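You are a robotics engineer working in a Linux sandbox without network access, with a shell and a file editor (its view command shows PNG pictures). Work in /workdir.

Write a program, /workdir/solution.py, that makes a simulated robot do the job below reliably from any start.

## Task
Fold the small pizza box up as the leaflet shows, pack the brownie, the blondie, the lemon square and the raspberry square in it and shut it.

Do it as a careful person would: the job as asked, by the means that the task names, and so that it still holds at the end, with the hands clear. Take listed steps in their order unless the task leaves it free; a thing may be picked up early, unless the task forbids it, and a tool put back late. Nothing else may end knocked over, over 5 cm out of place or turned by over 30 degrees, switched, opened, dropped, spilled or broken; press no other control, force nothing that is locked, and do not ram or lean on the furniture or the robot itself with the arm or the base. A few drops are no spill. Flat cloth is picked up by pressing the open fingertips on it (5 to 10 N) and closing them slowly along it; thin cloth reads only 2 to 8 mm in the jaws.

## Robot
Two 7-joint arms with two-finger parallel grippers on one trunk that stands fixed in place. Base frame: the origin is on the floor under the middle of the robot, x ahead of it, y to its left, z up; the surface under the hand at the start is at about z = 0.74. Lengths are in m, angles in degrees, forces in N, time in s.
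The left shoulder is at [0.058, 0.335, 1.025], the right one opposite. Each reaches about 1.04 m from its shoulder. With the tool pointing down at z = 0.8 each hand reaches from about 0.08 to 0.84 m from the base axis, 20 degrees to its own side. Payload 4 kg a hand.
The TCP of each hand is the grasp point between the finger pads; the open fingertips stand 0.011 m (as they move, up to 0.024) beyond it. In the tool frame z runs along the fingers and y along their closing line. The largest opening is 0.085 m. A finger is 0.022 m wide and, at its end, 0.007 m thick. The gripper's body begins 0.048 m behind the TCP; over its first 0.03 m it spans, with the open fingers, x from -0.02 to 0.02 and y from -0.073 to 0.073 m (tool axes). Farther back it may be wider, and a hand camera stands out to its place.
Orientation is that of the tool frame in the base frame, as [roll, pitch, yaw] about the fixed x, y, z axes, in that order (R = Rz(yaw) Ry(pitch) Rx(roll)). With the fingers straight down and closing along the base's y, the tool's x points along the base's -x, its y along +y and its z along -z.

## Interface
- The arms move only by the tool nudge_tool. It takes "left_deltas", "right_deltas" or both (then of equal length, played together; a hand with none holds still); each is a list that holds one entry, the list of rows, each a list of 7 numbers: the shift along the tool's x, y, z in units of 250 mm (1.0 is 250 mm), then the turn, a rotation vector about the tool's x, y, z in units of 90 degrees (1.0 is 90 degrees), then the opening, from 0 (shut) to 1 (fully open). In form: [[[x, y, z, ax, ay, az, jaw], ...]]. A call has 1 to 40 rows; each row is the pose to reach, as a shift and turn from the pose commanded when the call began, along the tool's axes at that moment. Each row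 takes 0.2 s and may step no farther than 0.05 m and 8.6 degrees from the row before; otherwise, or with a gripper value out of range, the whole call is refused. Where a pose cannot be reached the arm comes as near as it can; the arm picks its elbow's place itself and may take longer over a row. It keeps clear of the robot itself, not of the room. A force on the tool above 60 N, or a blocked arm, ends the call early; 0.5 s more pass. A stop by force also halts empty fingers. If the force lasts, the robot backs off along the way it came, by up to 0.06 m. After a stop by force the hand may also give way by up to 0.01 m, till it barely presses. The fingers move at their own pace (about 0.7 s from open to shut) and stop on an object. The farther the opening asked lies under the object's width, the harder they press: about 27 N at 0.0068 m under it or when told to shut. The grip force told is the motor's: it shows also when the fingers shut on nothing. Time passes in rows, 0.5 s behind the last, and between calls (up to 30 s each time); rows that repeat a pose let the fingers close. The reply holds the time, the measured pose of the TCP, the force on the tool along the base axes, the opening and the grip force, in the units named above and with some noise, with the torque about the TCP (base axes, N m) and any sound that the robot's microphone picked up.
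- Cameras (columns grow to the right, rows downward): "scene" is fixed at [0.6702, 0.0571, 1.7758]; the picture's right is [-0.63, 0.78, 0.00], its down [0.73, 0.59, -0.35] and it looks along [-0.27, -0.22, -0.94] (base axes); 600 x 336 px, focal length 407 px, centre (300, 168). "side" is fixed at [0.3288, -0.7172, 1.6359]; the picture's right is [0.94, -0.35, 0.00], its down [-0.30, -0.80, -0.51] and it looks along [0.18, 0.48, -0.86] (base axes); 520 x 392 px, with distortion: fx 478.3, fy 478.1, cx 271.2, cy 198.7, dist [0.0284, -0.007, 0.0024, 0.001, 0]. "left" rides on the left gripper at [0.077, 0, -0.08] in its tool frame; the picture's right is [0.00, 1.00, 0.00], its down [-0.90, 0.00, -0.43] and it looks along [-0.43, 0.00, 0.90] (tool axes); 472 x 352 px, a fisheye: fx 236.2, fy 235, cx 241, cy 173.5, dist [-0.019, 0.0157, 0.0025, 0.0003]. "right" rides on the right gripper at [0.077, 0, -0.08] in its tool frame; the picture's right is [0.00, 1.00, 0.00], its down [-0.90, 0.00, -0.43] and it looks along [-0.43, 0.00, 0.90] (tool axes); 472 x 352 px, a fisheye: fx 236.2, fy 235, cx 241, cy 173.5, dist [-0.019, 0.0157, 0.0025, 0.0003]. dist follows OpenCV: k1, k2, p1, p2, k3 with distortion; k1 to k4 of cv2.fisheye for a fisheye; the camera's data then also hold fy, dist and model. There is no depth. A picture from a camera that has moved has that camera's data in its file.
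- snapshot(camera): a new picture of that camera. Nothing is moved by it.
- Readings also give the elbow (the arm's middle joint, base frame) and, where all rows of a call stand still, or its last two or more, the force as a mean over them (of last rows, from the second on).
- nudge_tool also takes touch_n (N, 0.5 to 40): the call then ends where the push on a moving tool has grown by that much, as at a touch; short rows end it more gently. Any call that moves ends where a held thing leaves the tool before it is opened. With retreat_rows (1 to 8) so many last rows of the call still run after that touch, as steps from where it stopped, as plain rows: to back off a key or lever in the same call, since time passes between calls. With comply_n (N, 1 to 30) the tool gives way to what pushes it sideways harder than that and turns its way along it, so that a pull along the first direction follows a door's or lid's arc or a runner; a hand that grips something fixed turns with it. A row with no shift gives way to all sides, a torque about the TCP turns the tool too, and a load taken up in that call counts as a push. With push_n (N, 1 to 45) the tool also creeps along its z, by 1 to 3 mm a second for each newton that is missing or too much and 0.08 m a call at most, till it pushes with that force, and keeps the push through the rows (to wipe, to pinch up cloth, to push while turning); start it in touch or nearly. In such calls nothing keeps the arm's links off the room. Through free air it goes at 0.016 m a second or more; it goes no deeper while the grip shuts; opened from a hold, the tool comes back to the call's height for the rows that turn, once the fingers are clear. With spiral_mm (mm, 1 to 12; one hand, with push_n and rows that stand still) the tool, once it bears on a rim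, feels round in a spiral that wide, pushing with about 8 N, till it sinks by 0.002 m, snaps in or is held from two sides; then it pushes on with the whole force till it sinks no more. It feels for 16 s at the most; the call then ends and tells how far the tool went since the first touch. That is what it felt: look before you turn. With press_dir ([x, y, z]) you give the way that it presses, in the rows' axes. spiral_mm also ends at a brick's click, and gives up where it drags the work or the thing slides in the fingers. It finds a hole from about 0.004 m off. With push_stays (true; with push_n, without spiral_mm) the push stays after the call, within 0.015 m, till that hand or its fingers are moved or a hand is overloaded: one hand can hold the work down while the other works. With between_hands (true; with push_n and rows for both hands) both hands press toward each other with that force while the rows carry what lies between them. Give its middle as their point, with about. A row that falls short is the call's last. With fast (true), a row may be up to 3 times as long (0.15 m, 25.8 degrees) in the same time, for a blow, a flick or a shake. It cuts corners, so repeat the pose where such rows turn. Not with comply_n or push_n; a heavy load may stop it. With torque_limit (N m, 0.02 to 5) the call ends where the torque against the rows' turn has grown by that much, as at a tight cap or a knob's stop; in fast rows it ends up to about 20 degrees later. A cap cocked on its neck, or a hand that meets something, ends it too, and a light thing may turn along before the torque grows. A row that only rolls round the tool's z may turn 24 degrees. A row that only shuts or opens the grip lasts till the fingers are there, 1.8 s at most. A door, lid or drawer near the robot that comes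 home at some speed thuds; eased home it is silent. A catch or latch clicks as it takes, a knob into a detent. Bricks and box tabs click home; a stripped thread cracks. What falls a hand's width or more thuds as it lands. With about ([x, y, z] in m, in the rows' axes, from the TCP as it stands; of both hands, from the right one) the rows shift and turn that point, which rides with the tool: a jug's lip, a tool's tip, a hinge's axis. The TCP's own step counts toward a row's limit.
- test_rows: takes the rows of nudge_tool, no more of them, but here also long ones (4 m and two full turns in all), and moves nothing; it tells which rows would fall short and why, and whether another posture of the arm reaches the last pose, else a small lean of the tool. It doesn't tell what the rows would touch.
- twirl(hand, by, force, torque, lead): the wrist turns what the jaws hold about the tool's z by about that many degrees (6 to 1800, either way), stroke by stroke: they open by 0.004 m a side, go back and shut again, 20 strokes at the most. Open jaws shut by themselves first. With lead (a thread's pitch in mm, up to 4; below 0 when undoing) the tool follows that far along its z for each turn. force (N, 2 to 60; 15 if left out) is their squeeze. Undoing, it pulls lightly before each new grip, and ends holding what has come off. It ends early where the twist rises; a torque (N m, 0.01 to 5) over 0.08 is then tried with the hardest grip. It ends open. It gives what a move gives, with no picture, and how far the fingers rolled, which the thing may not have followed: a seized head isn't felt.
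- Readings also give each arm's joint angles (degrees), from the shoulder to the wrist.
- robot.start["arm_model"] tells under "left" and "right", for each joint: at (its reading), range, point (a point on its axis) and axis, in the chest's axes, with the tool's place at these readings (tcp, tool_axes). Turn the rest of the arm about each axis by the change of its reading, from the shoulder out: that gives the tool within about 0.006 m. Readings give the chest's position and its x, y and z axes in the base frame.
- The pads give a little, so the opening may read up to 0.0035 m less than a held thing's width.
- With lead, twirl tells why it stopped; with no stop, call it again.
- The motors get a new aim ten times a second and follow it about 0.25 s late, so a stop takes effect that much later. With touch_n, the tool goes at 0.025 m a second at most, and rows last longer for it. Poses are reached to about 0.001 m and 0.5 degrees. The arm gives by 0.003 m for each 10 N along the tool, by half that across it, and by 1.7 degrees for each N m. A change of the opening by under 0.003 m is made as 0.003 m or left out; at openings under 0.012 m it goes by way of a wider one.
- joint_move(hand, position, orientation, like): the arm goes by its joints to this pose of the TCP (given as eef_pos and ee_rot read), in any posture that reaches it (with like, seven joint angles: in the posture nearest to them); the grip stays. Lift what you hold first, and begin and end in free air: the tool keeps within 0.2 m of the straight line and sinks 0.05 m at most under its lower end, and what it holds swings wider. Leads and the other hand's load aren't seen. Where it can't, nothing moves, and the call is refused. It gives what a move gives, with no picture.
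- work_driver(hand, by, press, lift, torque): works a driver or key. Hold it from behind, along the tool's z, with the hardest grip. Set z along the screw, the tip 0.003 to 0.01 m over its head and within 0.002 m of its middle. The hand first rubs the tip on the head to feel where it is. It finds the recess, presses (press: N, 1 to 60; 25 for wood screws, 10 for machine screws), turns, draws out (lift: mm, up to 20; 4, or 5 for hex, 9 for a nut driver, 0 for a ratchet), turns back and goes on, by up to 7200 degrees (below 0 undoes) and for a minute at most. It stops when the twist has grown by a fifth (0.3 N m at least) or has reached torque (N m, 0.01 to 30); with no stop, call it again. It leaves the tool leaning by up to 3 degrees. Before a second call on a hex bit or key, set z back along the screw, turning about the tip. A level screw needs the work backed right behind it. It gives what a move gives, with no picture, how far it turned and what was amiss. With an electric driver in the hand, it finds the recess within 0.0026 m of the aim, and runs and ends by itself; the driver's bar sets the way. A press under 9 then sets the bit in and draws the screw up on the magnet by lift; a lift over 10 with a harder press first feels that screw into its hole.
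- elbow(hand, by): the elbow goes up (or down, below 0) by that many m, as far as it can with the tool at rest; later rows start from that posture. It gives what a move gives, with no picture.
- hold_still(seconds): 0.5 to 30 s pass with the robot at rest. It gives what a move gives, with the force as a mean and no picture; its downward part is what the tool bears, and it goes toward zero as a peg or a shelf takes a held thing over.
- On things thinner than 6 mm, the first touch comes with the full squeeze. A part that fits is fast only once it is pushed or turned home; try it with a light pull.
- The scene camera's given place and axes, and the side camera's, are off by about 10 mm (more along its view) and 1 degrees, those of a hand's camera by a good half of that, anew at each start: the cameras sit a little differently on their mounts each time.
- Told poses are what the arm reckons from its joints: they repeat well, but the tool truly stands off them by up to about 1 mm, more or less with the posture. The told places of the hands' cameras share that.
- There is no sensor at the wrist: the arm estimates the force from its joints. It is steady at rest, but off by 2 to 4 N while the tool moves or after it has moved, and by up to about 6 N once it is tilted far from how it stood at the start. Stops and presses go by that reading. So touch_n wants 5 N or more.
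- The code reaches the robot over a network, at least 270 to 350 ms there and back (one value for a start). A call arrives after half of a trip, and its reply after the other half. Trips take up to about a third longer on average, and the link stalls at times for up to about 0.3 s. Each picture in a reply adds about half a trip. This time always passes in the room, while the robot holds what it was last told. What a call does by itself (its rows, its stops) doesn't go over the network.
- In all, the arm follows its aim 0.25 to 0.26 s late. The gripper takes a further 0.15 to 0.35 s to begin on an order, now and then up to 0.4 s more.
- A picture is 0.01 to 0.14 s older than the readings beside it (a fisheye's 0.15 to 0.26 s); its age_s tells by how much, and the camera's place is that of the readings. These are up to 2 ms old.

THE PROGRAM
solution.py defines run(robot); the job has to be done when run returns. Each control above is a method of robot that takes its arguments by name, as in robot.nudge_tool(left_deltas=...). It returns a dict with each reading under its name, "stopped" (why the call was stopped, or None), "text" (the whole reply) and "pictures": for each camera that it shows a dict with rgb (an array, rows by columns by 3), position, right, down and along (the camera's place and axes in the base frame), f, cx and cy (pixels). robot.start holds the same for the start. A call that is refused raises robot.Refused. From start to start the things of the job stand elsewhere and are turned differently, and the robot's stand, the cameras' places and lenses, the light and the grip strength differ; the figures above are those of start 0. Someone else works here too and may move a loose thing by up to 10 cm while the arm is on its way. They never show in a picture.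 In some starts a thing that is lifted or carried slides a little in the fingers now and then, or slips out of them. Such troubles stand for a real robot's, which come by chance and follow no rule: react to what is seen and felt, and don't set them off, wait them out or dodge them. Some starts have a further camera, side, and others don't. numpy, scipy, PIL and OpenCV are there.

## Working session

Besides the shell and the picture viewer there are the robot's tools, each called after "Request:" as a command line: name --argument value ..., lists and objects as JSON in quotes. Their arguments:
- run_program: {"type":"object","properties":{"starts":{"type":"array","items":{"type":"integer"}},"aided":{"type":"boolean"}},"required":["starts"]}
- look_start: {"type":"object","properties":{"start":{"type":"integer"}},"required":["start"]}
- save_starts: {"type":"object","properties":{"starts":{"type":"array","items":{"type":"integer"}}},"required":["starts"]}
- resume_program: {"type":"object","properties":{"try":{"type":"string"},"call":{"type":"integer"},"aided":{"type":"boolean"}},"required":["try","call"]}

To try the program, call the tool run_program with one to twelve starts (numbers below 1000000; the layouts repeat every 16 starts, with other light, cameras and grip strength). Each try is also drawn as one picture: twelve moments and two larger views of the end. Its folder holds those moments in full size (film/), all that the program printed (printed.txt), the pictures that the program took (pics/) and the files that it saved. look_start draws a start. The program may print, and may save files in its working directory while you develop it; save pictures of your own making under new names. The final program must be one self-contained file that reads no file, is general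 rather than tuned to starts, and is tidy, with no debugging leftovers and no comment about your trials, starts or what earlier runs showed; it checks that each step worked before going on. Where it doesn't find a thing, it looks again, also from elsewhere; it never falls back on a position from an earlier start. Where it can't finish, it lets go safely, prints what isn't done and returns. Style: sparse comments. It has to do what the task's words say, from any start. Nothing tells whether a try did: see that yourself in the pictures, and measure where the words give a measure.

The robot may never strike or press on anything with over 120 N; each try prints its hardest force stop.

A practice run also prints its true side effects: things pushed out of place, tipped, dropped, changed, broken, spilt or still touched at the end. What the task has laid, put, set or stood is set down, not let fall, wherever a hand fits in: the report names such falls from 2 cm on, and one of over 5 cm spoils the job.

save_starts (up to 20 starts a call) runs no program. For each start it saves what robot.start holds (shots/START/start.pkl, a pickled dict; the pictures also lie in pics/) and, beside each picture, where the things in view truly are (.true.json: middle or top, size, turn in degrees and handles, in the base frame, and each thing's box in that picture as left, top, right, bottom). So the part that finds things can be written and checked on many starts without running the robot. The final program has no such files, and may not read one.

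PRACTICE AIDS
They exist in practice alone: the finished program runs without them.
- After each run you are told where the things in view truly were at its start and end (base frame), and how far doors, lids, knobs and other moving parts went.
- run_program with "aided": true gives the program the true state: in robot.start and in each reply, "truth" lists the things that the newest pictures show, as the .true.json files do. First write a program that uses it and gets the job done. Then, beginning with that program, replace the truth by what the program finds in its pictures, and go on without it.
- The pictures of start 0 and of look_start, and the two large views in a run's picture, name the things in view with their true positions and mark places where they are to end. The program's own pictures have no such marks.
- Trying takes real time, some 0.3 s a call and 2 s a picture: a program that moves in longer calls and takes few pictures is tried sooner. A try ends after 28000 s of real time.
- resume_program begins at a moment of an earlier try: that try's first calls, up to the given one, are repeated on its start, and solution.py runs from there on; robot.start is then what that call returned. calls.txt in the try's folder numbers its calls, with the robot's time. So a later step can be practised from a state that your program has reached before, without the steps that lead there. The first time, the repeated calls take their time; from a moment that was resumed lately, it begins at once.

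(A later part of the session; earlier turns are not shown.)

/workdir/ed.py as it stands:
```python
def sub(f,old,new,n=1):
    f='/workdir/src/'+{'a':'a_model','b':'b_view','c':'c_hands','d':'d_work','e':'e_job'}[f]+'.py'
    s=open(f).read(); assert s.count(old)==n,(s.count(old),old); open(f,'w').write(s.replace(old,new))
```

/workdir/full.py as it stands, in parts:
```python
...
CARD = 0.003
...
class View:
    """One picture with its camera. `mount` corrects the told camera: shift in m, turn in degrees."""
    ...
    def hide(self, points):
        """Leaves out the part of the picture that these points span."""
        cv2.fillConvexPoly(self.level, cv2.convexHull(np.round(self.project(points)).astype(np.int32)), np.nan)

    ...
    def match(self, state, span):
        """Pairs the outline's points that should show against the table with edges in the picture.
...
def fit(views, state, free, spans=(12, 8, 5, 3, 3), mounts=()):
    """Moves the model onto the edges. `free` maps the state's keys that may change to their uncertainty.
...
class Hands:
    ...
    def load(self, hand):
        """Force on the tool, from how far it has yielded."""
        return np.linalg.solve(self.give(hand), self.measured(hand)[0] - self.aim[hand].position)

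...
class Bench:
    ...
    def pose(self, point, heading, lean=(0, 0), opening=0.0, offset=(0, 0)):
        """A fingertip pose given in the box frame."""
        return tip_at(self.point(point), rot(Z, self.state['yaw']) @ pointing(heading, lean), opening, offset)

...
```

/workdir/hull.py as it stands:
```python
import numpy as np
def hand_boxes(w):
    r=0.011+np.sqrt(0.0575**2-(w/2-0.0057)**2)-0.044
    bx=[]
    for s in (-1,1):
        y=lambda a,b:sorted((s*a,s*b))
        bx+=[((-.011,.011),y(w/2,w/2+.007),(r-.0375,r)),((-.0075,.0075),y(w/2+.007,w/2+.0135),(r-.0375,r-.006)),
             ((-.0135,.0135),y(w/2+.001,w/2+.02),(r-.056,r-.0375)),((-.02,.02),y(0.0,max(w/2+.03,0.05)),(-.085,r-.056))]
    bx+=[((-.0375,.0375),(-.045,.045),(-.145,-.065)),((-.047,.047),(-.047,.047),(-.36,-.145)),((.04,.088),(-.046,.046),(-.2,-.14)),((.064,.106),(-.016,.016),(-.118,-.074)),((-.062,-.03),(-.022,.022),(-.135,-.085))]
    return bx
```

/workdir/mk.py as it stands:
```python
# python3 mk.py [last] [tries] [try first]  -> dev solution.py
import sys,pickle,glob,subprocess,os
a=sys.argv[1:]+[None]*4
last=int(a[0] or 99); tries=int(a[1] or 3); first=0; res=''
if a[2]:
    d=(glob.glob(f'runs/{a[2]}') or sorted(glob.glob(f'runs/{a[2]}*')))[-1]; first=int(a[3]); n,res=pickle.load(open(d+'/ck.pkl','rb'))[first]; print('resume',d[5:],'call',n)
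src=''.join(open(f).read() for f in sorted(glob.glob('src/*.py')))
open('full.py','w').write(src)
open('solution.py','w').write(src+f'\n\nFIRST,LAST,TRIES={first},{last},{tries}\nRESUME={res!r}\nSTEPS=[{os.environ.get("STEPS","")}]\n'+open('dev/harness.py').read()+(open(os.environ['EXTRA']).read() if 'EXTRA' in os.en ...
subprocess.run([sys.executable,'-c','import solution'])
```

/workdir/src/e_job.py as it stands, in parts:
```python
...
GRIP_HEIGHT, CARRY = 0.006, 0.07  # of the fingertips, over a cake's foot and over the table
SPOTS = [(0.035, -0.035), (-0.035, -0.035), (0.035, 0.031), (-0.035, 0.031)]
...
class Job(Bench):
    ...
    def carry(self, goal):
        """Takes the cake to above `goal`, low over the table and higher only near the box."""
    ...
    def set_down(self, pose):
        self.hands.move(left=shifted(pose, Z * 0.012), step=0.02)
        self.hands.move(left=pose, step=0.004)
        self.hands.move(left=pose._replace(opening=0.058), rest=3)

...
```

```bash
cd /workdir; cat src/b_view.py; cat show.py
```

```text
BLOOM = 0.33  # pixels by which bright card spreads over the darker table


class View:
    """One picture with its camera. `mount` corrects the told camera: shift in m, turn in degrees."""

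    def __init__(self, picture, name, mount):
        self.picture, self.name, self.mount = picture, name, mount
        self.rgb = np.asarray(picture['rgb'], np.float32)
        self.axes = np.array([picture[k] for k in ('right', 'down', 'along')], float)
        smooth = cv2.GaussianBlur(self.rgb, (0, 0), 0.7) + 6
        warmth, lit = np.log(smooth[..., 0] / smooth[..., 2]), smooth.max(axis=2) > 50
        cold, warm = np.clip(np.percentile(warmth[lit], [6, 94]), (-0.7, 0.35), (-0.25, 0.8))
        self.level = (warmth - cold) / (warm - cold)
        self.level[~lit] = np.minimum(self.level[~lit], 0.72)
        self.table = self.level < 0.27
        self.card = self.level > 0.73

    def camera(self, mount=None):
        mount = self.mount if mount is None else mount
        axes = Rotation.from_rotvec(np.radians(mount[3:])).as_matrix() @ self.axes
        return np.array(self.picture['position']) + mount[:3] @ self.axes, axes

    def project(self, points, mount=None):
        lens = self.picture
        position, axes = self.camera(mount)
        x, y, z = np.moveaxis((points - position) @ axes.T, -1, 0)
        r = np.maximum(np.hypot(x, y), 1e-9)
        if lens.get('model') == 'fisheye':
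            angle = np.arctan2(r, z)
            inside = np.minimum(angle, 1.3)
            scale = angle * np.polyval([*lens['dist'][::-1], 1], inside ** 2) / r
        else:
            scale = 1 / np.maximum(z, 1e-3)
        return np.stack([lens['cx'] - 0.5 + lens['f'] * x * scale,
                         lens['cy'] - 0.5 + lens.get('fy', lens['f']) * y * scale], axis=-1)

    def sample(self, image, pixels, outside=np.nan):
        return map_coordinates(image.astype(np.float32), [pixels[..., 1], pixels[..., 0]], order=1, cval=outside)

    def hide(self, points):
        """Leaves out the part of the picture that these points span."""
        cv2.fillConvexPoly(self.level, cv2.convexHull(np.round(self.project(points)).astype(np.int32)), np.nan)

    def silhouette(self, pixels):
        mask = np.zeros(self.level.shape, np.uint8)
        for panel in np.split(np.round(pixels * 16).astype(np.int32), CUTS, axis=1):
            for ring in (*panel, np.concatenate([panel[0], panel[1][::-1]])):
                cv2.fillPoly(mask, [ring], 1, shift=4)
        return mask

    def match(self, state, span):
        """Pairs the outline's points that should show against the table with edges in the picture.

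        Also counts the points that the picture contradicts, with table inside them or card outside.
        """
        faces, tangents = outlines(state)
        pixels = self.project(faces)
        mask = self.silhouette(pixels)
        along = self.project(faces[0] + tangents * 1e-3) - pixels[0]
        normal = along[:, ::-1] * (1, -1) / (np.linalg.norm(along, axis=1)[:, None] + 1e-9)
        index, normal = np.tile(np.arange(len(normal)), 2), np.concatenate([normal, -normal])
        face = (((pixels[1] - pixels[0])[index] * normal).sum(axis=1) > 0).astype(int)
        spot = pixels[face, index]
        free = PLAIN[index]
        for step in (2, 5):
            free = free & (self.sample(mask, spot + normal * step, 1) < 0.1)
        index, face, spot, normal = index[free], face[free], spot[free], normal[free]

        steps = np.arange(-span - 3, span + 3.1, 0.5)
        profile = self.sample(self.level, spot[:, None] + normal[:, None] * steps[:, None])
        before, after = profile[:, 6:-7], profile[:, 7:-6]
        crossing = (before >= 0.5) & (after < 0.5) & (profile[:, :-13] > 0.68) & (profile[:, 13:] < 0.3)
        distance = np.where(crossing, np.abs(steps[6:-7]), np.inf)
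        best = distance.argmin(axis=1)
        rows = np.nonzero(crossing.any(axis=1))[0]
        high, low = before[rows, best[rows]], after[rows, best[rows]]
        offset = steps[6:-7][best[rows]] + 0.5 * (high - 0.5) / (high - low) - BLOOM
        wrong = (profile[:, :7] < 0.27).all(axis=1) | (profile[:, -7:] > 0.73).all(axis=1)
        return face[rows], index[rows], normal[rows], spot[rows] + normal[rows] * offset[:, None], wrong.sum()

    def agreement(self, state):
        """Card pixels under the model less table pixels under it."""
        mask = self.silhouette(self.project(outlines(state)[0])) > 0
        return int(self.card[mask].sum()) - int(self.table[mask].sum())


def fit(views, state, free, spans=(12, 8, 5, 3, 3), mounts=()):
    """Moves the model onto the edges. `free` maps the state's keys that may change to their uncertainty.

    Returns the new state and the share of edges that lie on the model.
    """
    keys = list(free)
    spread = np.array([free[k] for k in keys] + [0.006, 0.006, 0.006, 0.7, 0.7, 0.7] * len(mounts))
    shared = {v.name: v.mount for v in views}
    origin = np.concatenate([[state.get(k, 0.0) for k in keys]] + [shared[name] for name in mounts])

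    def unpack(change):
        values = origin + change * spread
        return {**state, **dict(zip(keys, values))}, dict(zip(mounts, values[len(keys):].reshape(-1, 6)))

    def errors(change):
        trial, moved = unpack(change)
        faces = outlines(trial)[0]
        return np.concatenate([((v.project(faces[face, index], moved.get(v.name)) - target) * normal).sum(axis=1)
                               for v, (face, index, normal, target, _) in zip(views, matches)])

    change = np.zeros(len(origin))
    for span in spans:
        matches = [v.match(unpack(change)[0], span) for v in views]
        error = errors(change)
        slope = np.stack([(errors(change + step) - error) / 1e-3 for step in np.eye(len(change)) * 1e-3], axis=1)
        step = np.zeros_like(change)
        for _ in range(6):
            rest = error + slope @ step
            weight = 0.25 / (1 + (rest / (span / 4)) ** 2)
            normal_matrix = slope.T @ (slope * weight[:, None]) + np.eye(len(change))
            step = np.linalg.solve(normal_matrix, -slope.T @ (weight * error) - change)
        change += step
        for name, mount in unpack(change)[1].items():
            shared[name][:] = mount
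    share = (np.abs(rest) < 3).sum() / max(len(rest) + sum(match[4] for match in matches), 25)
    return unpack(change)[0], share


CELL = 0.005
GRID = np.stack(np.meshgrid(np.arange(0.05, 1.0, CELL), np.arange(-1.0, 0.7, CELL), indexing='ij'), axis=-1)


def cells(points):
    """Column and row of table points in a map."""
    return ((points[..., :2] - GRID[0, 0]) / CELL)[..., ::-1]


def seen_as(views, kind):
    """Map of how many views show table, or card, at each place."""
    points = np.dstack([GRID, np.full(GRID.shape[:2], TABLE)])
    return sum(view.sample(getattr(view, kind), view.project(points), 0) for view in views)


def footprint(state):
    mask = np.zeros(GRID.shape[:2], np.uint8)
    for panel in np.split(np.round(cells(outlines(state)[0][0]) * 16).astype(np.int32), CUTS):
        cv2.fillPoly(mask, [panel], 1, shift=4)
    return mask


def search(views, state, yaws):
    """The place anywhere on the table where the model, as it is folded, best covers card."""
    card, table = seen_as(views, 'card'), seen_as(views, 'table')
    evidence = ((card - table) / np.maximum(card + table, 1)).astype(np.float32)
    size, middle = 80, GRID[95, 170]
    evidence = np.pad(evidence, size)
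    found = []
    for yaw in yaws:
        inside = footprint({**state, 'x': middle[0], 'y': middle[1], 'yaw': yaw})
        around = cv2.dilate(inside, np.ones((9, 9), np.uint8)) - inside
        template = (inside - 2.0 * around)[95 - size:96 + size, 170 - size:171 + size].astype(np.float32)
        _, score, _, (column, row) = cv2.minMaxLoc(cv2.matchTemplate(evidence, template, cv2.TM_CCORR))
        found.append((score, yaw, *GRID[row, column]))
    _, yaw, x, y = max(found)
    return {**state, 'x': x, 'y': y, 'yaw': yaw}


Cake = namedtuple('Cake', 'score place yaw colour')


def find_cakes(view, middle, reach, top):
    """Cake-sized squares at height `top` with four straight edges and a plain, warm face; the best first."""
    half = round(CAKE * 500)
    steps = np.arange(-round(reach * 1000), round(reach * 1000) + 1) / 1000
    across, along = np.meshgrid(steps, steps)
    shade = np.log(cv2.GaussianBlur(view.rgb, (0, 0), 0.6) + 10)
    found = []
    for yaw in range(-45, 45, 3):
        points = np.dstack([along, across, np.full_like(along, top)]) @ rot(Z, yaw).T + (*middle, 0)
        pixels = view.project(points).astype(np.float32)
        image = cv2.GaussianBlur(cv2.remap(shade, pixels, None, cv2.INTER_LINEAR), (0, 0), 1.0)
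        shown = cv2.remap(np.ones(shade.shape[:2], np.float32), pixels, None, cv2.INTER_LINEAR) > 0.99
        slopes, sides = np.gradient(image, axis=(0, 1)), []
        for axis, order in enumerate((1, -1)):
            normal, oblique = (np.linalg.norm(cv2.blur(slopes[k], (7, 1)[::order]), axis=2) for k in (axis, 1 - axis))
            edge = cv2.blur(normal / (normal + 0.025 + 3 * oblique), (44, 1)[::order])
            sides += [np.roll(edge, shift, axis) for shift in (-half, half)]
        colours = cv2.blur(image, (40, 40))
        mottle = np.sqrt(np.abs(cv2.blur(image ** 2, (40, 40)) - colours ** 2).mean(axis=2))
        score = 0.7 * np.mean(sides, axis=0) + 0.3 * np.min(sides, axis=0) - 1.5 * mottle
        score *= cv2.erode(shown.astype(np.uint8), np.ones((2 * half + 7,) * 2, np.uint8), borderValue=0)
        score *= (colours[..., 0] - colours[..., 2] > 0.2) & (colours[..., 0] > 3.6)
        for i, j in np.argwhere((score > 0.36) & (score == cv2.dilate(score, np.ones((21, 21), np.uint8)))):
            found.append(Cake(float(score[i, j]), points[i, j], yaw, colours[i, j]))
    cakes = []
    for cake in sorted(found, key=lambda cake: -cake.score):
        if all(np.linalg.norm(cake.place - other.place) > CAKE * 0.9 for other in cakes):
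            cakes.append(cake)
    return [cake for cake in cakes if cake.score - min(0.15, 6 * blending(view, shade, cake)) > 0.36]


def blending(view, shade, cake):
    """Share of a square's surroundings that has its colour, as around a patch of light between shadows."""
    x, y = np.mgrid[-0.06:0.061:0.002, -0.06:0.061:0.002]
    around = np.dstack([x, y, 0 * x])[np.maximum(abs(x), abs(y)) > 0.031] @ rot(Z, cake.yaw).T + cake.place
    difference = np.array([view.sample(shade[..., k], view.project(around)) for k in range(3)]) - cake.colour[:, None]
    return (np.linalg.norm(difference - 0.85 * difference.mean(axis=0), axis=0) < 0.045).mean()


# python3 show.py RUN "[idx]" cols scale : pictures with the model at the estimated state before the fit (magenta)
import sys
exec(open('/workdir/dev/vt.py').read())
d=sorted(glob.glob(f'/workdir/runs/{sys.argv[1]}*'))[-1]
P=pickle.load(open(d+'/pics.pkl','rb')); ims=[]
for i in eval(sys.argv[2]):
    p=P[i]; v=View(p,p['cam'],p['mount']); st=p['truth'] if len(sys.argv)>5 else p['state']
    ims.append(draw(v,st,float(sys.argv[4]),14,p['cam'][0]+' '+p['tag']))
sheet(ims,int(sys.argv[3]))
```

```bash
cd /workdir; python3 show.py 053_start2 "[72,79,86,93,99,114]" 3 1.3; python3 - <<'EOF'
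import pickle
P=pickle.load(open('/workdir/runs/053_start2/pics.pkl','rb'))
print([p['tag'] for p in P[66:]])
EOF
```

```text
['66 fold<flap', '67 flap<flap', '68 flap<flap', '69 look<hold', '70 look<hold', '71 look<back_wall', '72 look<back_wall', '73 back_wall<back_wall', '74 back_wall<back_wall', '75 look_in_box<pack', '76 cakes_near<loose_cakes', '77 cakes_near<pick', '78 pack<pack', '79 look_in_box<pack', '80 look_in_box<pack', '81 cakes_near<loose_cakes', '82 cakes_near<pick', '83 pack<pack', '84 look_in_box<pack', '85 look_in_box<pack', '86 cakes_near<loose_cakes', '87 cakes_near<pick', '88 pack<pack', '89 look_in_box<pack', '90 look_in_box<pack', '91 cakes_near<loose_cakes', '92 cakes_near<pick', '93 pack<pack', '94 regroup<regroup', '95 regroup<regroup', '96 look_in_box<pack', '97 cakes_near<loose_cakes', '98 cakes_near<loose_cakes', '99 cakes_near<pick', '100 pack<pack', '101 regroup<regroup', '102 regroup<regroup', '103 look_in_box<pack', '104 cakes_near<loose_cakes', '105 cakes_near<loose_cakes', '106 cakes_near<pick', '107 pack<pack', '108 regroup<regroup', '109 regroup<regroup', '110 look_in_box<pack', '111 cakes_near<loose_cakes', '112 cakes_near<loose_cakes', '113 cakes_near<pick', '114 pack<pack', '115 look_in_box<pack', '116 look<shut', '117 look<shut', '118 shut<shut', '119 shut<shut']
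```

```bash
cd /workdir; python3 show.py 053_start2 "[78,83,88,93,100,114]" 3 1.3
```

```text
(no output)
```

View /workdir/pics/a.png

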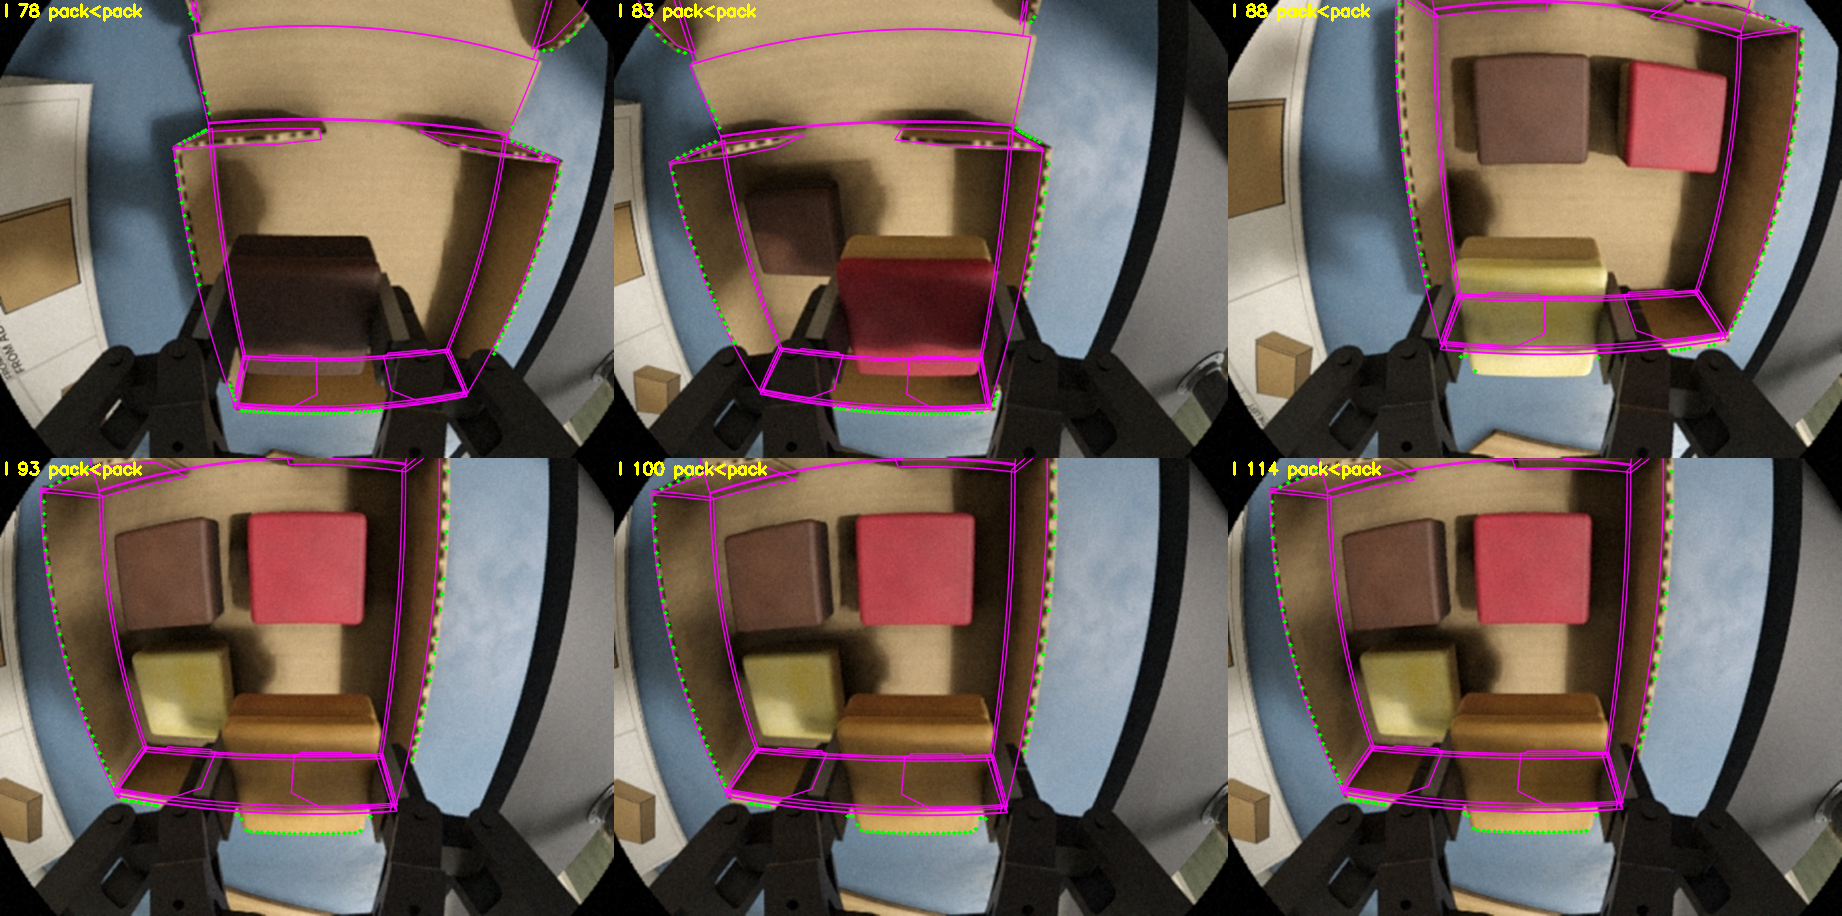

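```bash
cd /workdir; cat dev/vt.py | head -30; cat > /tmp/t.py <<'EOF'
exec(open('/workdir/dev/vt.py').read())
import glob
for d in sorted(glob.glob('/workdir/runs/053_start*')):
    P=pickle.load(open(d+'/pics.pkl','rb')); out=[]
    for i,p in enumerate(P):
        if 'pack<pack' not in p['tag']: continue
        v=View(p,p['cam'],p['mount']); st=p['state']
        ax=np.array([p[k] for k in('right','down','along')])
        # tool frame from camera
        tx=-0.9*ax[1]-0.43*ax[2]; tz=-0.43*ax[1]+0.9*ax[2]
        tcp=np.array(p['position'])-0.077*tx+0.08*tz
        v.hide(tcp + list(product((-0.04, 0.04), (-0.034, 0.034), (-0.034, 0.01))))
        s,sh=fit([v],st,{'x':.002,'y':.002},(6,6)); m=v.match(s,6)
        moved=[fit([v],{**st,'x':st['x']+dx,'y':st['y']+dy},{'x':.002,'y':.002},(6,6))[1] for dx,dy in((.01,0),(0,.012),(0,-.012),(0,.03),(0,-.03))]
        out.append(f"{i}:{sh:.2f}({len(m[0])},{m[4]},{(s['x']-st['x'])*1e3:.1f},{(s['y']-st['y'])*1e3:.1f})"+str(np.round(moved,1)))
    print(d[-7:],*out,sep='\n  ')
EOF
python3 /tmp/t.py
```

```text
import pickle,glob,json,time
exec(open('/workdir/src/a_model.py').read()); exec(open('/workdir/src/b_view.py').read())
np.set_printoptions(suppress=True, precision=4, linewidth=200)
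TN={'left side':'far side','right side':'near side','left lid wing':'far wing','right lid wing':'near wing','lid flap':'flap','left front ear':'far front ear','left back ear':'far back ear','right front ear':'near front ear','right back ear':'near back ear'}
def tstate(truth):
    s={}
    for d in truth:
        n=d['name']
        if n=='small pizza box': s.update(x=d['centre'][0],y=d['centre'][1],yaw=wrap(d['yaw']+180))
        elif n.startswith('small pizza box') and 'now' in d: s[TN.get(n[16:],n[16:])]=d['now']
    return s
def draw(v,state,sc=2,span=4,text=''):
    im=cv2.resize(v.rgb.astype(np.uint8),None,fx=sc,fy=sc,interpolation=cv2.INTER_CUBIC).copy()
    px=v.project(outlines(state)[0])
    for p in np.split(px,CUTS,axis=1): cv2.polylines(im,[np.round(((p[1]+.5)*sc-.5)*16).astype(np.int32)],True,(255,0,255),1,cv2.LINE_AA,4)
    for t in v.match(state,span)[3]: cv2.circle(im,tuple(np.round(((t+.5)*sc-.5)*16).astype(int)),24,(0,255,0),-1,cv2.LINE_AA,4)
    cv2.putText(im,text,(4,16),0,0.55,(255,255,0),2)
    return im
def sheet(ims,nc,name='a'):
    while len(ims)%nc: ims.append(ims[0]*0)
    cv2.imwrite(f'/workdir/pics/{name}.png',np.vstack([np.hstack(ims[i:i+nc]) for i in range(0,len(ims),nc)])[...,::-1])
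POSE={'x':.02,'y':.02,'yaw':5}
_start1
start11
  98:0.96(95,0,-1.3,0.4)[0.6 0.9 0.7 0.2 0.3]
  103:0.99(99,0,-2.0,0.7)[0.4 1.  0.7 0.2 0.3]
  108:0.72(47,0,-0.4,0.9)[0.1 0.6 0.6 0.5 0.4]
  113:0.85(48,0,-1.0,1.9)[0.1 0.7 0.7 0.7 0.5]
start12
  74:0.93(56,0,0.0,0.7)[0.2 0.5 0.5 0.2 0.5]
  79:0.95(61,0,-1.4,0.8)[0.1 0.5 0.5 0.2 0.4]
  85:0.81(57,0,0.5,-1.0)[0.4 0.7 0.6 0.5 0.5]
  90:0.68(60,0,-0.9,-0.1)[0.3 0.6 0.5 0.4 0.4]
start13
start14
  82:0.97(94,0,-1.1,0.4)[0.6 1.  0.7 0.2 0.5]
  87:1.00(99,0,-1.2,0.3)[0.7 1.  0.7 0.2 0.4]
  92:0.75(60,0,-0.5,0.0)[0.3 0.6 0.6 0.4 0.4]
  97:0.95(61,0,-0.9,-0.2)[0.3 0.8 0.8 0.4 0.6]
start15
_start2
  78:0.95(85,0,-0.6,1.1)[0.6 0.9 0.7 0.2 0.6]
  83:1.00(84,0,-2.0,0.4)[0.5 1.  0.9 0.1 0.5]
  88:0.82(52,0,-0.4,0.8)[0.2 0.6 0.7 0.6 0.5]
  93:0.46(51,0,-1.1,0.6)[0.3 0.3 0.3 0.5 0.2]
  100:0.44(52,0,-0.8,0.7)[0.2 0.2 0.3 0.5 0.2]
  107:0.49(54,0,-0.2,1.4)[0.2 0.2 0.3 0.5 0.2]
  114:0.92(56,0,-1.5,0.9)[0.2 0.6 0.6 0.5 0.4]
_start3
_start5
  104:0.98(97,1,-0.8,0.6)[0.6 1.  0.6 0.2 0.3]
  109:1.00(104,0,-1.5,0.2)[0.5 1.  0.7 0.2 0.3]
  114:0.71(51,0,-0.2,-0.3)[0.1 0.6 0.5 0.5 0.4]
  120:1.00(51,0,-1.4,1.2)[0.2 0.8 0.8 0.6 0.6]
_start7
  94:1.00(94,0,-0.2,-0.3)[0.7 1.  0.7 0.2 0.3]
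  99:1.00(99,0,-0.8,0.6)[0.5 1.  0.4 0.1 0.3]
  104:1.00(47,0,-0.9,0.0)[0.1 0.9 1.  0.7 0.7]
  109:0.49(47,0,0.1,2.5)[0.1 0.9 0.4 0.5 0.3]
  115:0.38(46,0,0.0,1.7)[0.1 0.4 0.3 0.5 0.3]
  121:0.83(48,0,-0.2,2.0)[0.1 0.9 0.7 0.5 0.5]
_start8
  94:0.99(97,1,0.9,0.0)[0.8 1.  0.9 0.1 0.3]
  99:0.99(98,0,0.1,-0.1)[0.6 1.  0.7 0.2 0.4]
  104:0.98(55,0,-0.4,-0.2)[0.3 0.9 0.9 0.7 0.7]
  109:0.73(55,0,-0.3,0.4)[0.3 0.6 0.7 0.5 0.6]
_start9
  86:0.96(90,0,1.2,0.3)[0.9 1.  0.4 0.2 0.6]
  91:0.94(96,0,0.0,-0.0)[0.8 0.9 0.9 0.2 0.6]
  96:1.00(58,0,0.9,0.5)[0.7 0.9 1.  0.7 0.5]
  101:0.79(56,0,-0.3,1.2)[0.5 0.6 0.6 0.5 0.7]
```

```bash
cd /workdir; cat > /tmp/p.py <<'EOF'
from ed import sub
sub('e', '''        goal = self.pose((*free[0], CARD + GRIP_HEIGHT), -90, opening=grip.opening)
        self.carry(goal)
''', '''        lookout, goal = (self.pose((free[0][0], y, CARD + GRIP_HEIGHT), -90, opening=grip.opening)
                         for y in (SPOTS[0][1], free[0][1]))
        self.carry(lookout)
''')
sub('e', '''        self.set_down(goal)
        if len''', '''        self.carry(goal)
        self.set_down(goal)
        if len''')
EOF
PYTHONPATH=. python3 /tmp/p.py; python3 dev/dry.py .45 -.165 .42 -.2 10 | tail -12; python3 mk.py 17 4
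```

```text
total 756.0000000000185 223
find the box j7 left travel<ready 504 4 (-180, -9)
find the box j7 right travel<ready 504 4 (-180, 9)
```

Request:
run_program --starts '[17,34,19,21,23,29,31,16,20,22,26,27]' --aided true

```text
start 17: the program ran to its end; ended at 898 s after 361 calls; force stops 0; side effects: none; picture: runs/061_start17/film.png
truly, at the start (base frame, m): small pizza box middle [0.498, -0.172, 0.741], turned -157.0 degrees; brownie middle [0.535, 0.147, 0.762], turned 1.0 degrees; small pizza box inside top [0.499, -0.174, 0.743], turned -157.0 degrees; blondie middle [0.621, 0.144, 0.762], turned -6.0 degrees; lemon square middle [0.538, 0.247, 0.762], turned -4.0 degrees; raspberry square middle [0.624, 0.244, 0.762], turned 3.0 degrees; small pizza box back wall middle [0.544, -0.281, 0.741], turned to -0.0 degrees (shut 90.0, open 0.0); small pizza box right side middle [0.395, -0.216, 0.741], turned to 0.0 degrees (shut 90.0, open 0.0); small pizza box left side middle [0.602, -0.129, 0.741], turned to 0.0 degrees (shut 90.0, open 0.0); small pizza box right back ear middle [0.44, -0.323, 0.741], turned to 0.0 degrees (shut 90.0, open 0.0); small pizza box front wall middle [0.453, -0.064, 0.741], turned to -0.0 degrees (shut 90.0, open 0.0); cooling board middle [0.579, 0.195, 0.745], turned -2.0 degrees; small pizza box left back ear middle [0.647, -0.237, 0.741], turned to 0.0 degrees (shut 90.0, open 0.0); small pizza box wall top middle [0.442, -0.038, 0.741], turned to -0.0 degrees (shut 90.0, open 0.0); small pizza box right front ear middle [0.35, -0.107, 0.741], turned to -0.0 degrees (shut 90.0, open 0.0); small pizza box left front ear middle [0.556, -0.021, 0.741], turned to -0.0 degrees (shut 90.0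, open 0.0)
truly, at the end (base frame, m): small pizza box middle [0.488, -0.139, 0.741], turned 180.0 degrees; brownie middle [0.453, -0.173, 0.755], turned 1.0 degrees; small pizza box inside top [0.488, -0.141, 0.743], turned 180.0 degrees; blondie middle [0.523, -0.171, 0.755], turned -90.0 degrees; lemon square middle [0.524, -0.109, 0.755], turned -91.0 degrees; raspberry square middle [0.455, -0.107, 0.755], turned 0.0 degrees; small pizza box wall top middle [0.488, -0.051, 0.793], turned to 89.8 degrees (shut 90.0, open 0.0); small pizza box back wall middle [0.488, -0.232, 0.767], turned to 87.7 degrees (shut 90.0, open 0.0); small pizza box right back ear middle [0.43, -0.227, 0.766], turned to 89.5 degrees (shut 90.0, open 0.0); small pizza box left back ear middle [0.545, -0.228, 0.766], turned to 89.5 degrees (shut 90.0, open 0.0); small pizza box front wall middle [0.488, -0.047, 0.767], turned to 89.5 degrees (shut 90.0, open 0.0); small pizza box lid middle [0.488, -0.146, 0.789], turned to 94.5 degrees (shut 90.0, open 0.0); small pizza box inner wall middle [0.488, -0.054, 0.767], turned to 89.4 degrees (shut 90.0, open 0.0); small pizza box lid flap middle [0.488, -0.059, 0.765], turned to 85.3 degrees (shut 90.0, open 0.0); small pizza box right front ear middle [0.431, -0.051, 0.766], turned to 89.6 degrees (shut 90.0, open 0.0); small pizza box left front ear middle [0.545, -0.051, 0.766], turned to 89.6 degrees (shut 90.0, open 0.0)
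truly, parts that move: small pizza box back wall turns from 90 (shut) to 0 (open) degrees: -0 at the start, -0.2 to 90.5 on the way, 87.7 at the end; small pizza box right side turns from 90 (shut) to 0 (open) degrees: 0 at the start, 0 to 159.6 on the way, 91.4 at the end; small pizza box left side turns from 90 (shut) to 0 (open) degrees: 0 at the start, 0 to 157.8 on the way, 91.4 at the end; small pizza box right back ear turns from 90 (shut) to 0 (open) degrees: 0 at the start, -74.4 to 149.1 on the way, 89.5 at the end; small pizza box front wall turns from 90 (shut) to 0 (open) degrees: -0 at the start, -0 to 90.6 on the way, 89.5 at the end; small pizza box left back ear turns from 90 (shut) to 0 (open) degrees: 0 at the start, -68.4 to 150.9 on the way, 89.5 at the end; small pizza box wall top turns from 90 (shut) to 0 (open) degrees: -0 at the start, -0 to 91.6 on the way, 89.8 at the end; small pizza box right front ear turns from 90 (shut) to 0 (open) degrees: -0 at the start, -74.4 to 146.7 on the way, 89.6 at the end
The box is folded, packed and shut.

start 34: the program ran to its end; ended at 967 s after 372 calls; force stops 0; side effects: none; picture: runs/061_start34/film.png
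truly, at the start (base frame, m): small pizza box middle [0.411, -0.265, 0.741], turned 166.0 degrees; brownie middle [0.405, 0.259, 0.762], turned -119.0 degrees; small pizza box inside top [0.41, -0.267, 0.743], turned 166.0 degrees; blondie middle [0.36, 0.186, 0.762], turned -126.0 degrees; lemon square middle [0.49, 0.206, 0.762], turned -124.0 degrees; raspberry square middle [0.445, 0.133, 0.762], turned -117.0 degrees; pizza box leaflet middle [0.69, -0.175, 0.873], turned -108.0 degrees; small pizza box left front ear middle [0.548, -0.178, 0.741], turned to -0.0 degrees (shut 90.0, open 0.0); small pizza box front wall middle [0.44, -0.151, 0.741], turned to -0.0 degrees (shut 90.0, open 0.0); small pizza box wall top middle [0.447, -0.123, 0.741], turned to -0.0 degrees (shut 90.0, open 0.0); small pizza box inner wall middle [0.453, -0.096, 0.741], turned to 0.0 degrees (shut 90.0, open 0.0); small pizza box left side middle [0.52, -0.292, 0.741], turned to 0.0 degrees (shut 90.0, open 0.0); cooling board middle [0.425, 0.196, 0.745], turned -122.0 degrees; small pizza box right front ear middle [0.331, -0.124, 0.741], turned to -0.0 degrees (shut 90.0, open 0.0); small pizza box right side middle [0.302, -0.237, 0.741], turned to 0.0 degrees (shut 90.0, open 0.0); small pizza box left back ear middle [0.491, -0.405, 0.741], turned to 0.0 degrees (shut 90.0, open 0.0)
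truly, at the end (base frame, m): small pizza box middle [0.363, -0.206, 0.741], turned 177.0 degrees; brownie middle [0.398, -0.24, 0.755], turned -93.0 degrees; small pizza box inside top [0.363, -0.208, 0.743], turned 177.0 degrees; blondie middle [0.334, -0.172, 0.755], turned -92.0 degrees; lemon square middle [0.402, -0.175, 0.755], turned -93.0 degrees; raspberry square middle [0.33, -0.237, 0.755], turned -93.0 degrees; small pizza box wall top middle [0.367, -0.118, 0.793], turned to 89.4 degrees (shut 90.0, open 0.0); small pizza box back wall middle [0.359, -0.299, 0.767], turned to 87.7 degrees (shut 90.0, open 0.0); small pizza box left back ear middle [0.416, -0.297, 0.766], turned to 89.5 degrees (shut 90.0, open 0.0); small pizza box right back ear middle [0.302, -0.292, 0.766], turned to 89.5 degrees (shut 90.0, open 0.0); small pizza box front wall middle [0.367, -0.115, 0.767], turned to 89.5 degrees (shut 90.0, open 0.0); small pizza box inner wall middle [0.367, -0.122, 0.767], turned to 89.8 degrees (shut 90.0, open 0.0); small pizza box lid middle [0.363, -0.213, 0.789], turned to 94.5 degrees (shut 90.0, open 0.0); small pizza box lid flap middle [0.367, -0.126, 0.765], turned to 85.3 degrees (shut 90.0, open 0.0); small pizza box right front ear middle [0.311, -0.115, 0.766], turned to 89.6 degrees (shut 90.0, open 0.0); small pizza box left front ear middle [0.424, -0.121, 0.766], turned to 89.6 degrees (shut 90.0, open 0.0)
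truly, parts that move: small pizza box left front ear turns from 90 (shut) to 0 (open) degrees: -0 at the start, -73.9 to 150.6 on the way, 89.6 at the end; small pizza box front wall turns from 90 (shut) to 0 (open) degrees: -0 at the start, -0 to 90.6 on the way, 89.5 at the end; small pizza box wall top turns from 90 (shut) to 0 (open) degrees: -0 at the start, -0 to 91.1 on the way, 89.4 at the end; small pizza box inner wall turns from 90 (shut) to 0 (open) degrees: 0 at the start, 0 to 140.6 on the way, 89.8 at the end; small pizza box left side turns from 90 (shut) to 0 (open) degrees: 0 at the start, 0 to 159.4 on the way, 91.4 at the end; small pizza box right front ear turns from 90 (shut) to 0 (open) degrees: -0 at the start, -72.6 to 149.2 on the way, 89.6 at the end; small pizza box right side turns from 90 (shut) to 0 (open) degrees: 0 at the start, 0 to 159 on the way, 91.4 at the end; small pizza box left back ear turns from 90 (shut) to 0 (open) degrees: 0 at the start, -73.8 to 148.8 on the way, 89.5 at the end
The box is folded, packed and shut.

start 19: the program ran to its end; ended at 932 s after 365 calls; force stops 0; side effects: none; picture: runs/061_start19/film.png
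truly, at the start (base frame, m): small pizza box middle [0.418, -0.218, 0.741], turned -167.0 degrees; brownie middle [0.426, 0.249, 0.762], turned -105.0 degrees; small pizza box inside top [0.418, -0.22, 0.743], turned -167.0 degrees; blondie middle [0.4, 0.167, 0.762], turned -112.0 degrees; lemon square middle [0.521, 0.219, 0.762], turned -110.0 degrees; raspberry square middle [0.495, 0.137, 0.762], turned -103.0 degrees; cooling board middle [0.461, 0.193, 0.745], turned -108.0 degrees; small pizza box front wall middle [0.392, -0.104, 0.741], turned to -0.0 degrees (shut 90.0, open 0.0); small pizza box left side middle [0.527, -0.193, 0.741], turned to 0.0 degrees (shut 90.0, open 0.0); small pizza box wall top middle [0.385, -0.076, 0.741], turned to -0.0 degrees (shut 90.0, open 0.0); small pizza box left front ear middle [0.501, -0.078, 0.741], turned to -0.0 degrees (shut 90.0, open 0.0); small pizza box inner wall middle [0.379, -0.048, 0.741], turned to 0.0 degrees (shut 90.0, open 0.0); small pizza box right side middle [0.308, -0.243, 0.741], turned to 0.0 degrees (shut 90.0, open 0.0); small pizza box right front ear middle [0.282, -0.129, 0.741], turned to -0.0 degrees (shut 90.0, open 0.0); small pizza box back wall middle [0.444, -0.332, 0.741], turned to -0.0 degrees (shut 90.0, open 0.0); small pizza box left back ear middle [0.553, -0.307, 0.741], turned to 0.0 degrees (shut 90.0, open 0.0)
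truly, at the end (base frame, m): small pizza box middle [0.446, -0.165, 0.741], turned 176.0 degrees; brownie middle [0.413, -0.196, 0.755], turned -94.0 degrees; small pizza box inside top [0.446, -0.167, 0.743], turned 176.0 degrees; blondie middle [0.416, -0.131, 0.755], turned -94.0 degrees; lemon square middle [0.486, -0.136, 0.755], turned -93.0 degrees; raspberry square middle [0.481, -0.201, 0.755], turned -94.0 degrees; small pizza box wall top middle [0.452, -0.077, 0.793], turned to 90.3 degrees (shut 90.0, open 0.0); small pizza box back wall middle [0.44, -0.257, 0.767], turned to 87.7 degrees (shut 90.0, open 0.0); small pizza box right back ear middle [0.383, -0.249, 0.766], turned to 89.5 degrees (shut 90.0, open 0.0); small pizza box left back ear middle [0.497, -0.257, 0.766], turned to 89.5 degrees (shut 90.0, open 0.0); small pizza box front wall middle [0.452, -0.073, 0.767], turned to 89.5 degrees (shut 90.0, open 0.0); small pizza box lid middle [0.445, -0.172, 0.79], turned to 94.2 degrees (shut 90.0, open 0.0); small pizza box inner wall middle [0.451, -0.08, 0.767], turned to 88.9 degrees (shut 90.0, open 0.0); small pizza box lid flap middle [0.451, -0.085, 0.766], turned to 85.5 degrees (shut 90.0, open 0.0); small pizza box right front ear middle [0.395, -0.073, 0.766], turned to 89.6 degrees (shut 90.0, open 0.0); small pizza box left front ear middle [0.508, -0.081, 0.766], turned to 89.6 degrees (shut 90.0, open 0.0)
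truly, parts that move: small pizza box front wall turns from 90 (shut) to 0 (open) degrees: -0 at the start, -0 to 90.6 on the way, 89.5 at the end; small pizza box left side turns from 90 (shut) to 0 (open) degrees: 0 at the start, 0 to 158.9 on the way, 91.1 at the end; small pizza box wall top turns from 90 (shut) to 0 (open) degrees: -0 at the start, -0 to 92 on the way, 90.3 at the end; small pizza box left front ear turns from 90 (shut) to 0 (open) degrees: -0 at the start, -72.1 to 149.4 on the way, 89.6 at the end; small pizza box inner wall turns from 90 (shut) to 0 (open) degrees: 0 at the start, 0 to 138.7 on the way, 88.9 at the end; small pizza box right side turns from 90 (shut) to 0 (open) degrees: 0 at the start, 0 to 159.4 on the way, 91.4 at the end; small pizza box right front ear turns from 90 (shut) to 0 (open) degrees: -0 at the start, -73.8 to 149.1 on the way, 89.6 at the end; small pizza box back wall turns from 90 (shut) to 0 (open) degrees: -0 at the start, -0.2 to 90.5 on the way, 87.7 at the end
The box is folded, packed and shut.

start 21: the program ran to its end; ended at 975 s after 378 calls; force stops 0; side effects: none; picture: runs/061_start21/film.png
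truly, at the start (base frame, m): small pizza box middle [0.379, -0.205, 0.741], turned 161.0 degrees; brownie middle [0.579, 0.106, 0.762], turned 108.0 degrees; small pizza box inside top [0.378, -0.206, 0.743], turned 161.0 degrees; blondie middle [0.556, 0.188, 0.762], turned 101.0 degrees; lemon square middle [0.482, 0.079, 0.762], turned 103.0 degrees; raspberry square middle [0.46, 0.162, 0.762], turned 110.0 degrees; small pizza box left back ear middle [0.446, -0.352, 0.741], turned to 0.0 degrees (shut 90.0, open 0.0); small pizza box left side middle [0.485, -0.242, 0.741], turned to 0.0 degrees (shut 90.0, open 0.0); pizza box leaflet middle [0.713, -0.238, 0.873], turned -89.0 degrees; small pizza box left lid wing middle [0.398, -0.458, 0.741], turned to 0.0 degrees (shut 90.0, open 0.0); small pizza box back wall middle [0.34, -0.316, 0.741], turned to -0.0 degrees (shut 90.0, open 0.0); cooling board middle [0.519, 0.134, 0.745], turned 105.0 degrees; small pizza box left front ear middle [0.523, -0.131, 0.741], turned to -0.0 degrees (shut 90.0, open 0.0); small pizza box lid middle [0.303, -0.421, 0.741], turned to 0.0 degrees (shut 90.0, open 0.0); small pizza box front wall middle [0.417, -0.094, 0.741], turned to -0.0 degrees (shut 90.0, open 0.0); small pizza box right back ear middle [0.234, -0.278, 0.741], turned to 0.0 degrees (shut 90.0, open 0.0)
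truly, at the end (base frame, m): small pizza box middle [0.434, -0.194, 0.741], turned 176.0 degrees; brownie middle [0.4, -0.225, 0.755], turned 86.0 degrees; small pizza box inside top [0.434, -0.195, 0.743], turned 176.0 degrees; blondie middle [0.469, -0.23, 0.755], turned 86.0 degrees; lemon square middle [0.405, -0.159, 0.755], turned 86.0 degrees; raspberry square middle [0.474, -0.162, 0.755], turned 86.0 degrees; small pizza box wall top middle [0.441, -0.105, 0.792], turned to 91.1 degrees (shut 90.0, open 0.0); small pizza box back wall middle [0.427, -0.286, 0.767], turned to 87.7 degrees (shut 90.0, open 0.0); small pizza box left back ear middle [0.485, -0.286, 0.766], turned to 89.5 degrees (shut 90.0, open 0.0); small pizza box right back ear middle [0.37, -0.277, 0.766], turned to 89.5 degrees (shut 90.0, open 0.0); small pizza box front wall middle [0.441, -0.102, 0.767], turned to 89.5 degrees (shut 90.0, open 0.0); small pizza box inner wall middle [0.441, -0.109, 0.767], turned to 88.1 degrees (shut 90.0, open 0.0); small pizza box lid middle [0.434, -0.201, 0.789], turned to 94.5 degrees (shut 90.0, open 0.0); small pizza box lid flap middle [0.44, -0.114, 0.765], turned to 85.3 degrees (shut 90.0, open 0.0); small pizza box left front ear middle [0.497, -0.11, 0.766], turned to 89.6 degrees (shut 90.0, open 0.0); small pizza box right front ear middle [0.384, -0.101, 0.766], turned to 89.6 degrees (shut 90.0, open 0.0)
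truly, parts that move: small pizza box left back ear turns from 90 (shut) to 0 (open) degrees: 0 at the start, -69.8 to 150.7 on the way, 89.5 at the end; small pizza box left side turns from 90 (shut) to 0 (open) degrees: 0 at the start, 0 to 158.2 on the way, 91.1 at the end; small pizza box left lid wing turns from 90 (shut) to 0 (open) degrees: 0 at the start, 0 to 169.7 on the way, 101.1 at the end; small pizza box back wall turns from 90 (shut) to 0 (open) degrees: -0 at the start, -0.6 to 90.5 on the way, 87.7 at the end; small pizza box left front ear turns from 90 (shut) to 0 (open) degrees: -0 at the start, -69.8 to 150.1 on the way, 89.6 at the end; small pizza box lid turns from 90 (shut) to 0 (open) degrees: 0 at the start, -2.1 to 94.5 on the way, 94.5 at the end; small pizza box front wall turns from 90 (shut) to 0 (open) degrees: -0 at the start, -0 to 90.6 on the way, 89.5 at the end; small pizza box right back ear turns from 90 (shut) to 0 (open) degrees: 0 at the start, -74.9 to 149.1 on the way, 89.5 at the end
The box is folded, packed and shut.

start 23: the program ran to its end; ended at 903 s after 357 calls; force stops 0; side effects: none; picture: runs/061_start23/film.png
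truly, at the start (base frame, m): small pizza box middle [0.441, -0.031, 0.741], turned 179.0 degrees; brownie middle [0.495, 0.243, 0.762], turned 73.0 degrees; small pizza box inside top [0.441, -0.033, 0.743], turned 179.0 degrees; blondie middle [0.524, 0.324, 0.762], turned 66.0 degrees; lemon square middle [0.4, 0.276, 0.762], turned 68.0 degrees; raspberry square middle [0.429, 0.357, 0.762], turned 75.0 degrees; small pizza box left side middle [0.553, -0.032, 0.741], turned to 0.0 degrees (shut 90.0, open 0.0); small pizza box back wall middle [0.439, -0.149, 0.741], turned to -0.0 degrees (shut 90.0, open 0.0); small pizza box front wall middle [0.442, 0.086, 0.741], turned to -0.0 degrees (shut 90.0, open 0.0); small pizza box right side middle [0.328, -0.03, 0.741], turned to 0.0 degrees (shut 90.0, open 0.0); small pizza box left back ear middle [0.551, -0.149, 0.741], turned to 0.0 degrees (shut 90.0, open 0.0); small pizza box wall top middle [0.442, 0.115, 0.741], turned to -0.0 degrees (shut 90.0, open 0.0); small pizza box left front ear middle [0.554, 0.085, 0.741], turned to -0.0 degrees (shut 90.0, open 0.0); small pizza box right back ear middle [0.327, -0.147, 0.741], turned to 0.0 degrees (shut 90.0, open 0.0); small pizza box right front ear middle [0.33, 0.087, 0.741], turned to -0.0 degrees (shut 90.0, open 0.0); small pizza box inner wall middle [0.442, 0.143, 0.741], turned to 0.0 degrees (shut 90.0, open 0.0)
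truly, at the end (base frame, m): small pizza box middle [0.443, -0.157, 0.741], turned 176.0 degrees; brownie middle [0.407, -0.188, 0.755], turned 86.0 degrees; small pizza box inside top [0.443, -0.159, 0.743], turned 176.0 degrees; blondie middle [0.412, -0.122, 0.755], turned 87.0 degrees; lemon square middle [0.481, -0.127, 0.755], turned 86.0 degrees; raspberry square middle [0.477, -0.191, 0.755], turned 87.0 degrees; small pizza box wall top middle [0.449, -0.069, 0.793], turned to 89.2 degrees (shut 90.0, open 0.0); small pizza box back wall middle [0.438, -0.25, 0.767], turned to 87.7 degrees (shut 90.0, open 0.0); small pizza box right back ear middle [0.381, -0.242, 0.766], turned to 89.5 degrees (shut 90.0, open 0.0); small pizza box left back ear middle [0.495, -0.249, 0.766], turned to 89.5 degrees (shut 90.0, open 0.0); small pizza box front wall middle [0.449, -0.066, 0.767], turned to 89.5 degrees (shut 90.0, open 0.0); small pizza box lid middle [0.443, -0.164, 0.789], turned to 94.5 degrees (shut 90.0, open 0.0); small pizza box inner wall middle [0.448, -0.073, 0.767], turned to 90.0 degrees (shut 90.0, open 0.0); small pizza box lid flap middle [0.448, -0.077, 0.765], turned to 85.3 degrees (shut 90.0, open 0.0); small pizza box left front ear middle [0.505, -0.072, 0.766], turned to 89.6 degrees (shut 90.0, open 0.0); small pizza box right lid wing middle [0.365, -0.157, 0.77], turned to 101.8 degrees (shut 90.0, open 0.0)
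truly, parts that move: small pizza box left side turns from 90 (shut) to 0 (open) degrees: 0 at the start, 0 to 159.2 on the way, 91.3 at the end; small pizza box back wall turns from 90 (shut) to 0 (open) degrees: -0 at the start, -0.3 to 90.5 on the way, 87.7 at the end; small pizza box front wall turns from 90 (shut) to 0 (open) degrees: -0 at the start, -0 to 90.7 on the way, 89.5 at the end; small pizza box right side turns from 90 (shut) to 0 (open) degrees: 0 at the start, 0 to 158.9 on the way, 91.5 at the end; small pizza box left back ear turns from 90 (shut) to 0 (open) degrees: 0 at the start, -73.1 to 149.7 on the way, 89.5 at the end; small pizza box wall top turns from 90 (shut) to 0 (open) degrees: -0 at the start, -0 to 91 on the way, 89.2 at the end; small pizza box left front ear turns from 90 (shut) to 0 (open) degrees: -0 at the start, -73.1 to 149.5 on the way, 89.6 at the end; small pizza box right back ear turns from 90 (shut) to 0 (open) degrees: 0 at the start, -72.1 to 151.3 on the way, 89.5 at the end
The box is folded, packed and shut.

start 29: the program ran to its end; ended at 899 s after 360 calls; force stops 0; side effects: none; picture: runs/061_start29/film.png
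truly, at the start (base frame, m): small pizza box middle [0.499, -0.22, 0.741], turned -147.0 degrees; brownie middle [0.573, 0.239, 0.762], turned 101.0 degrees; small pizza box inside top [0.499, -0.221, 0.743], turned -147.0 degrees; blondie middle [0.562, 0.324, 0.762], turned 94.0 degrees; lemon square middle [0.474, 0.226, 0.762], turned 96.0 degrees; raspberry square middle [0.463, 0.311, 0.762], turned 103.0 degrees; small pizza box left front ear middle [0.528, -0.06, 0.741], turned to -0.0 degrees (shut 90.0, open 0.0); small pizza box left side middle [0.593, -0.159, 0.741], turned to 0.0 degrees (shut 90.0, open 0.0); small pizza box front wall middle [0.435, -0.121, 0.741], turned to -0.0 degrees (shut 90.0, open 0.0); small pizza box wall top middle [0.419, -0.097, 0.741], turned to -0.0 degrees (shut 90.0, open 0.0); small pizza box inner wall middle [0.403, -0.073, 0.741], turned to 0.0 degrees (shut 90.0, open 0.0); boiled egg middle [0.406, 0.598, 0.771], turned -90.0 degrees; egg ring middle [0.406, 0.598, 0.746], turned -90.0 degrees; small pizza box left back ear middle [0.656, -0.257, 0.741], turned to 0.0 degrees (shut 90.0, open 0.0); small pizza box right front ear middle [0.341, -0.182, 0.741], turned to -0.0 degrees (shut 90.0, open 0.0); small pizza box back wall middle [0.562, -0.318, 0.741], turned to -0.0 degrees (shut 90.0, open 0.0)
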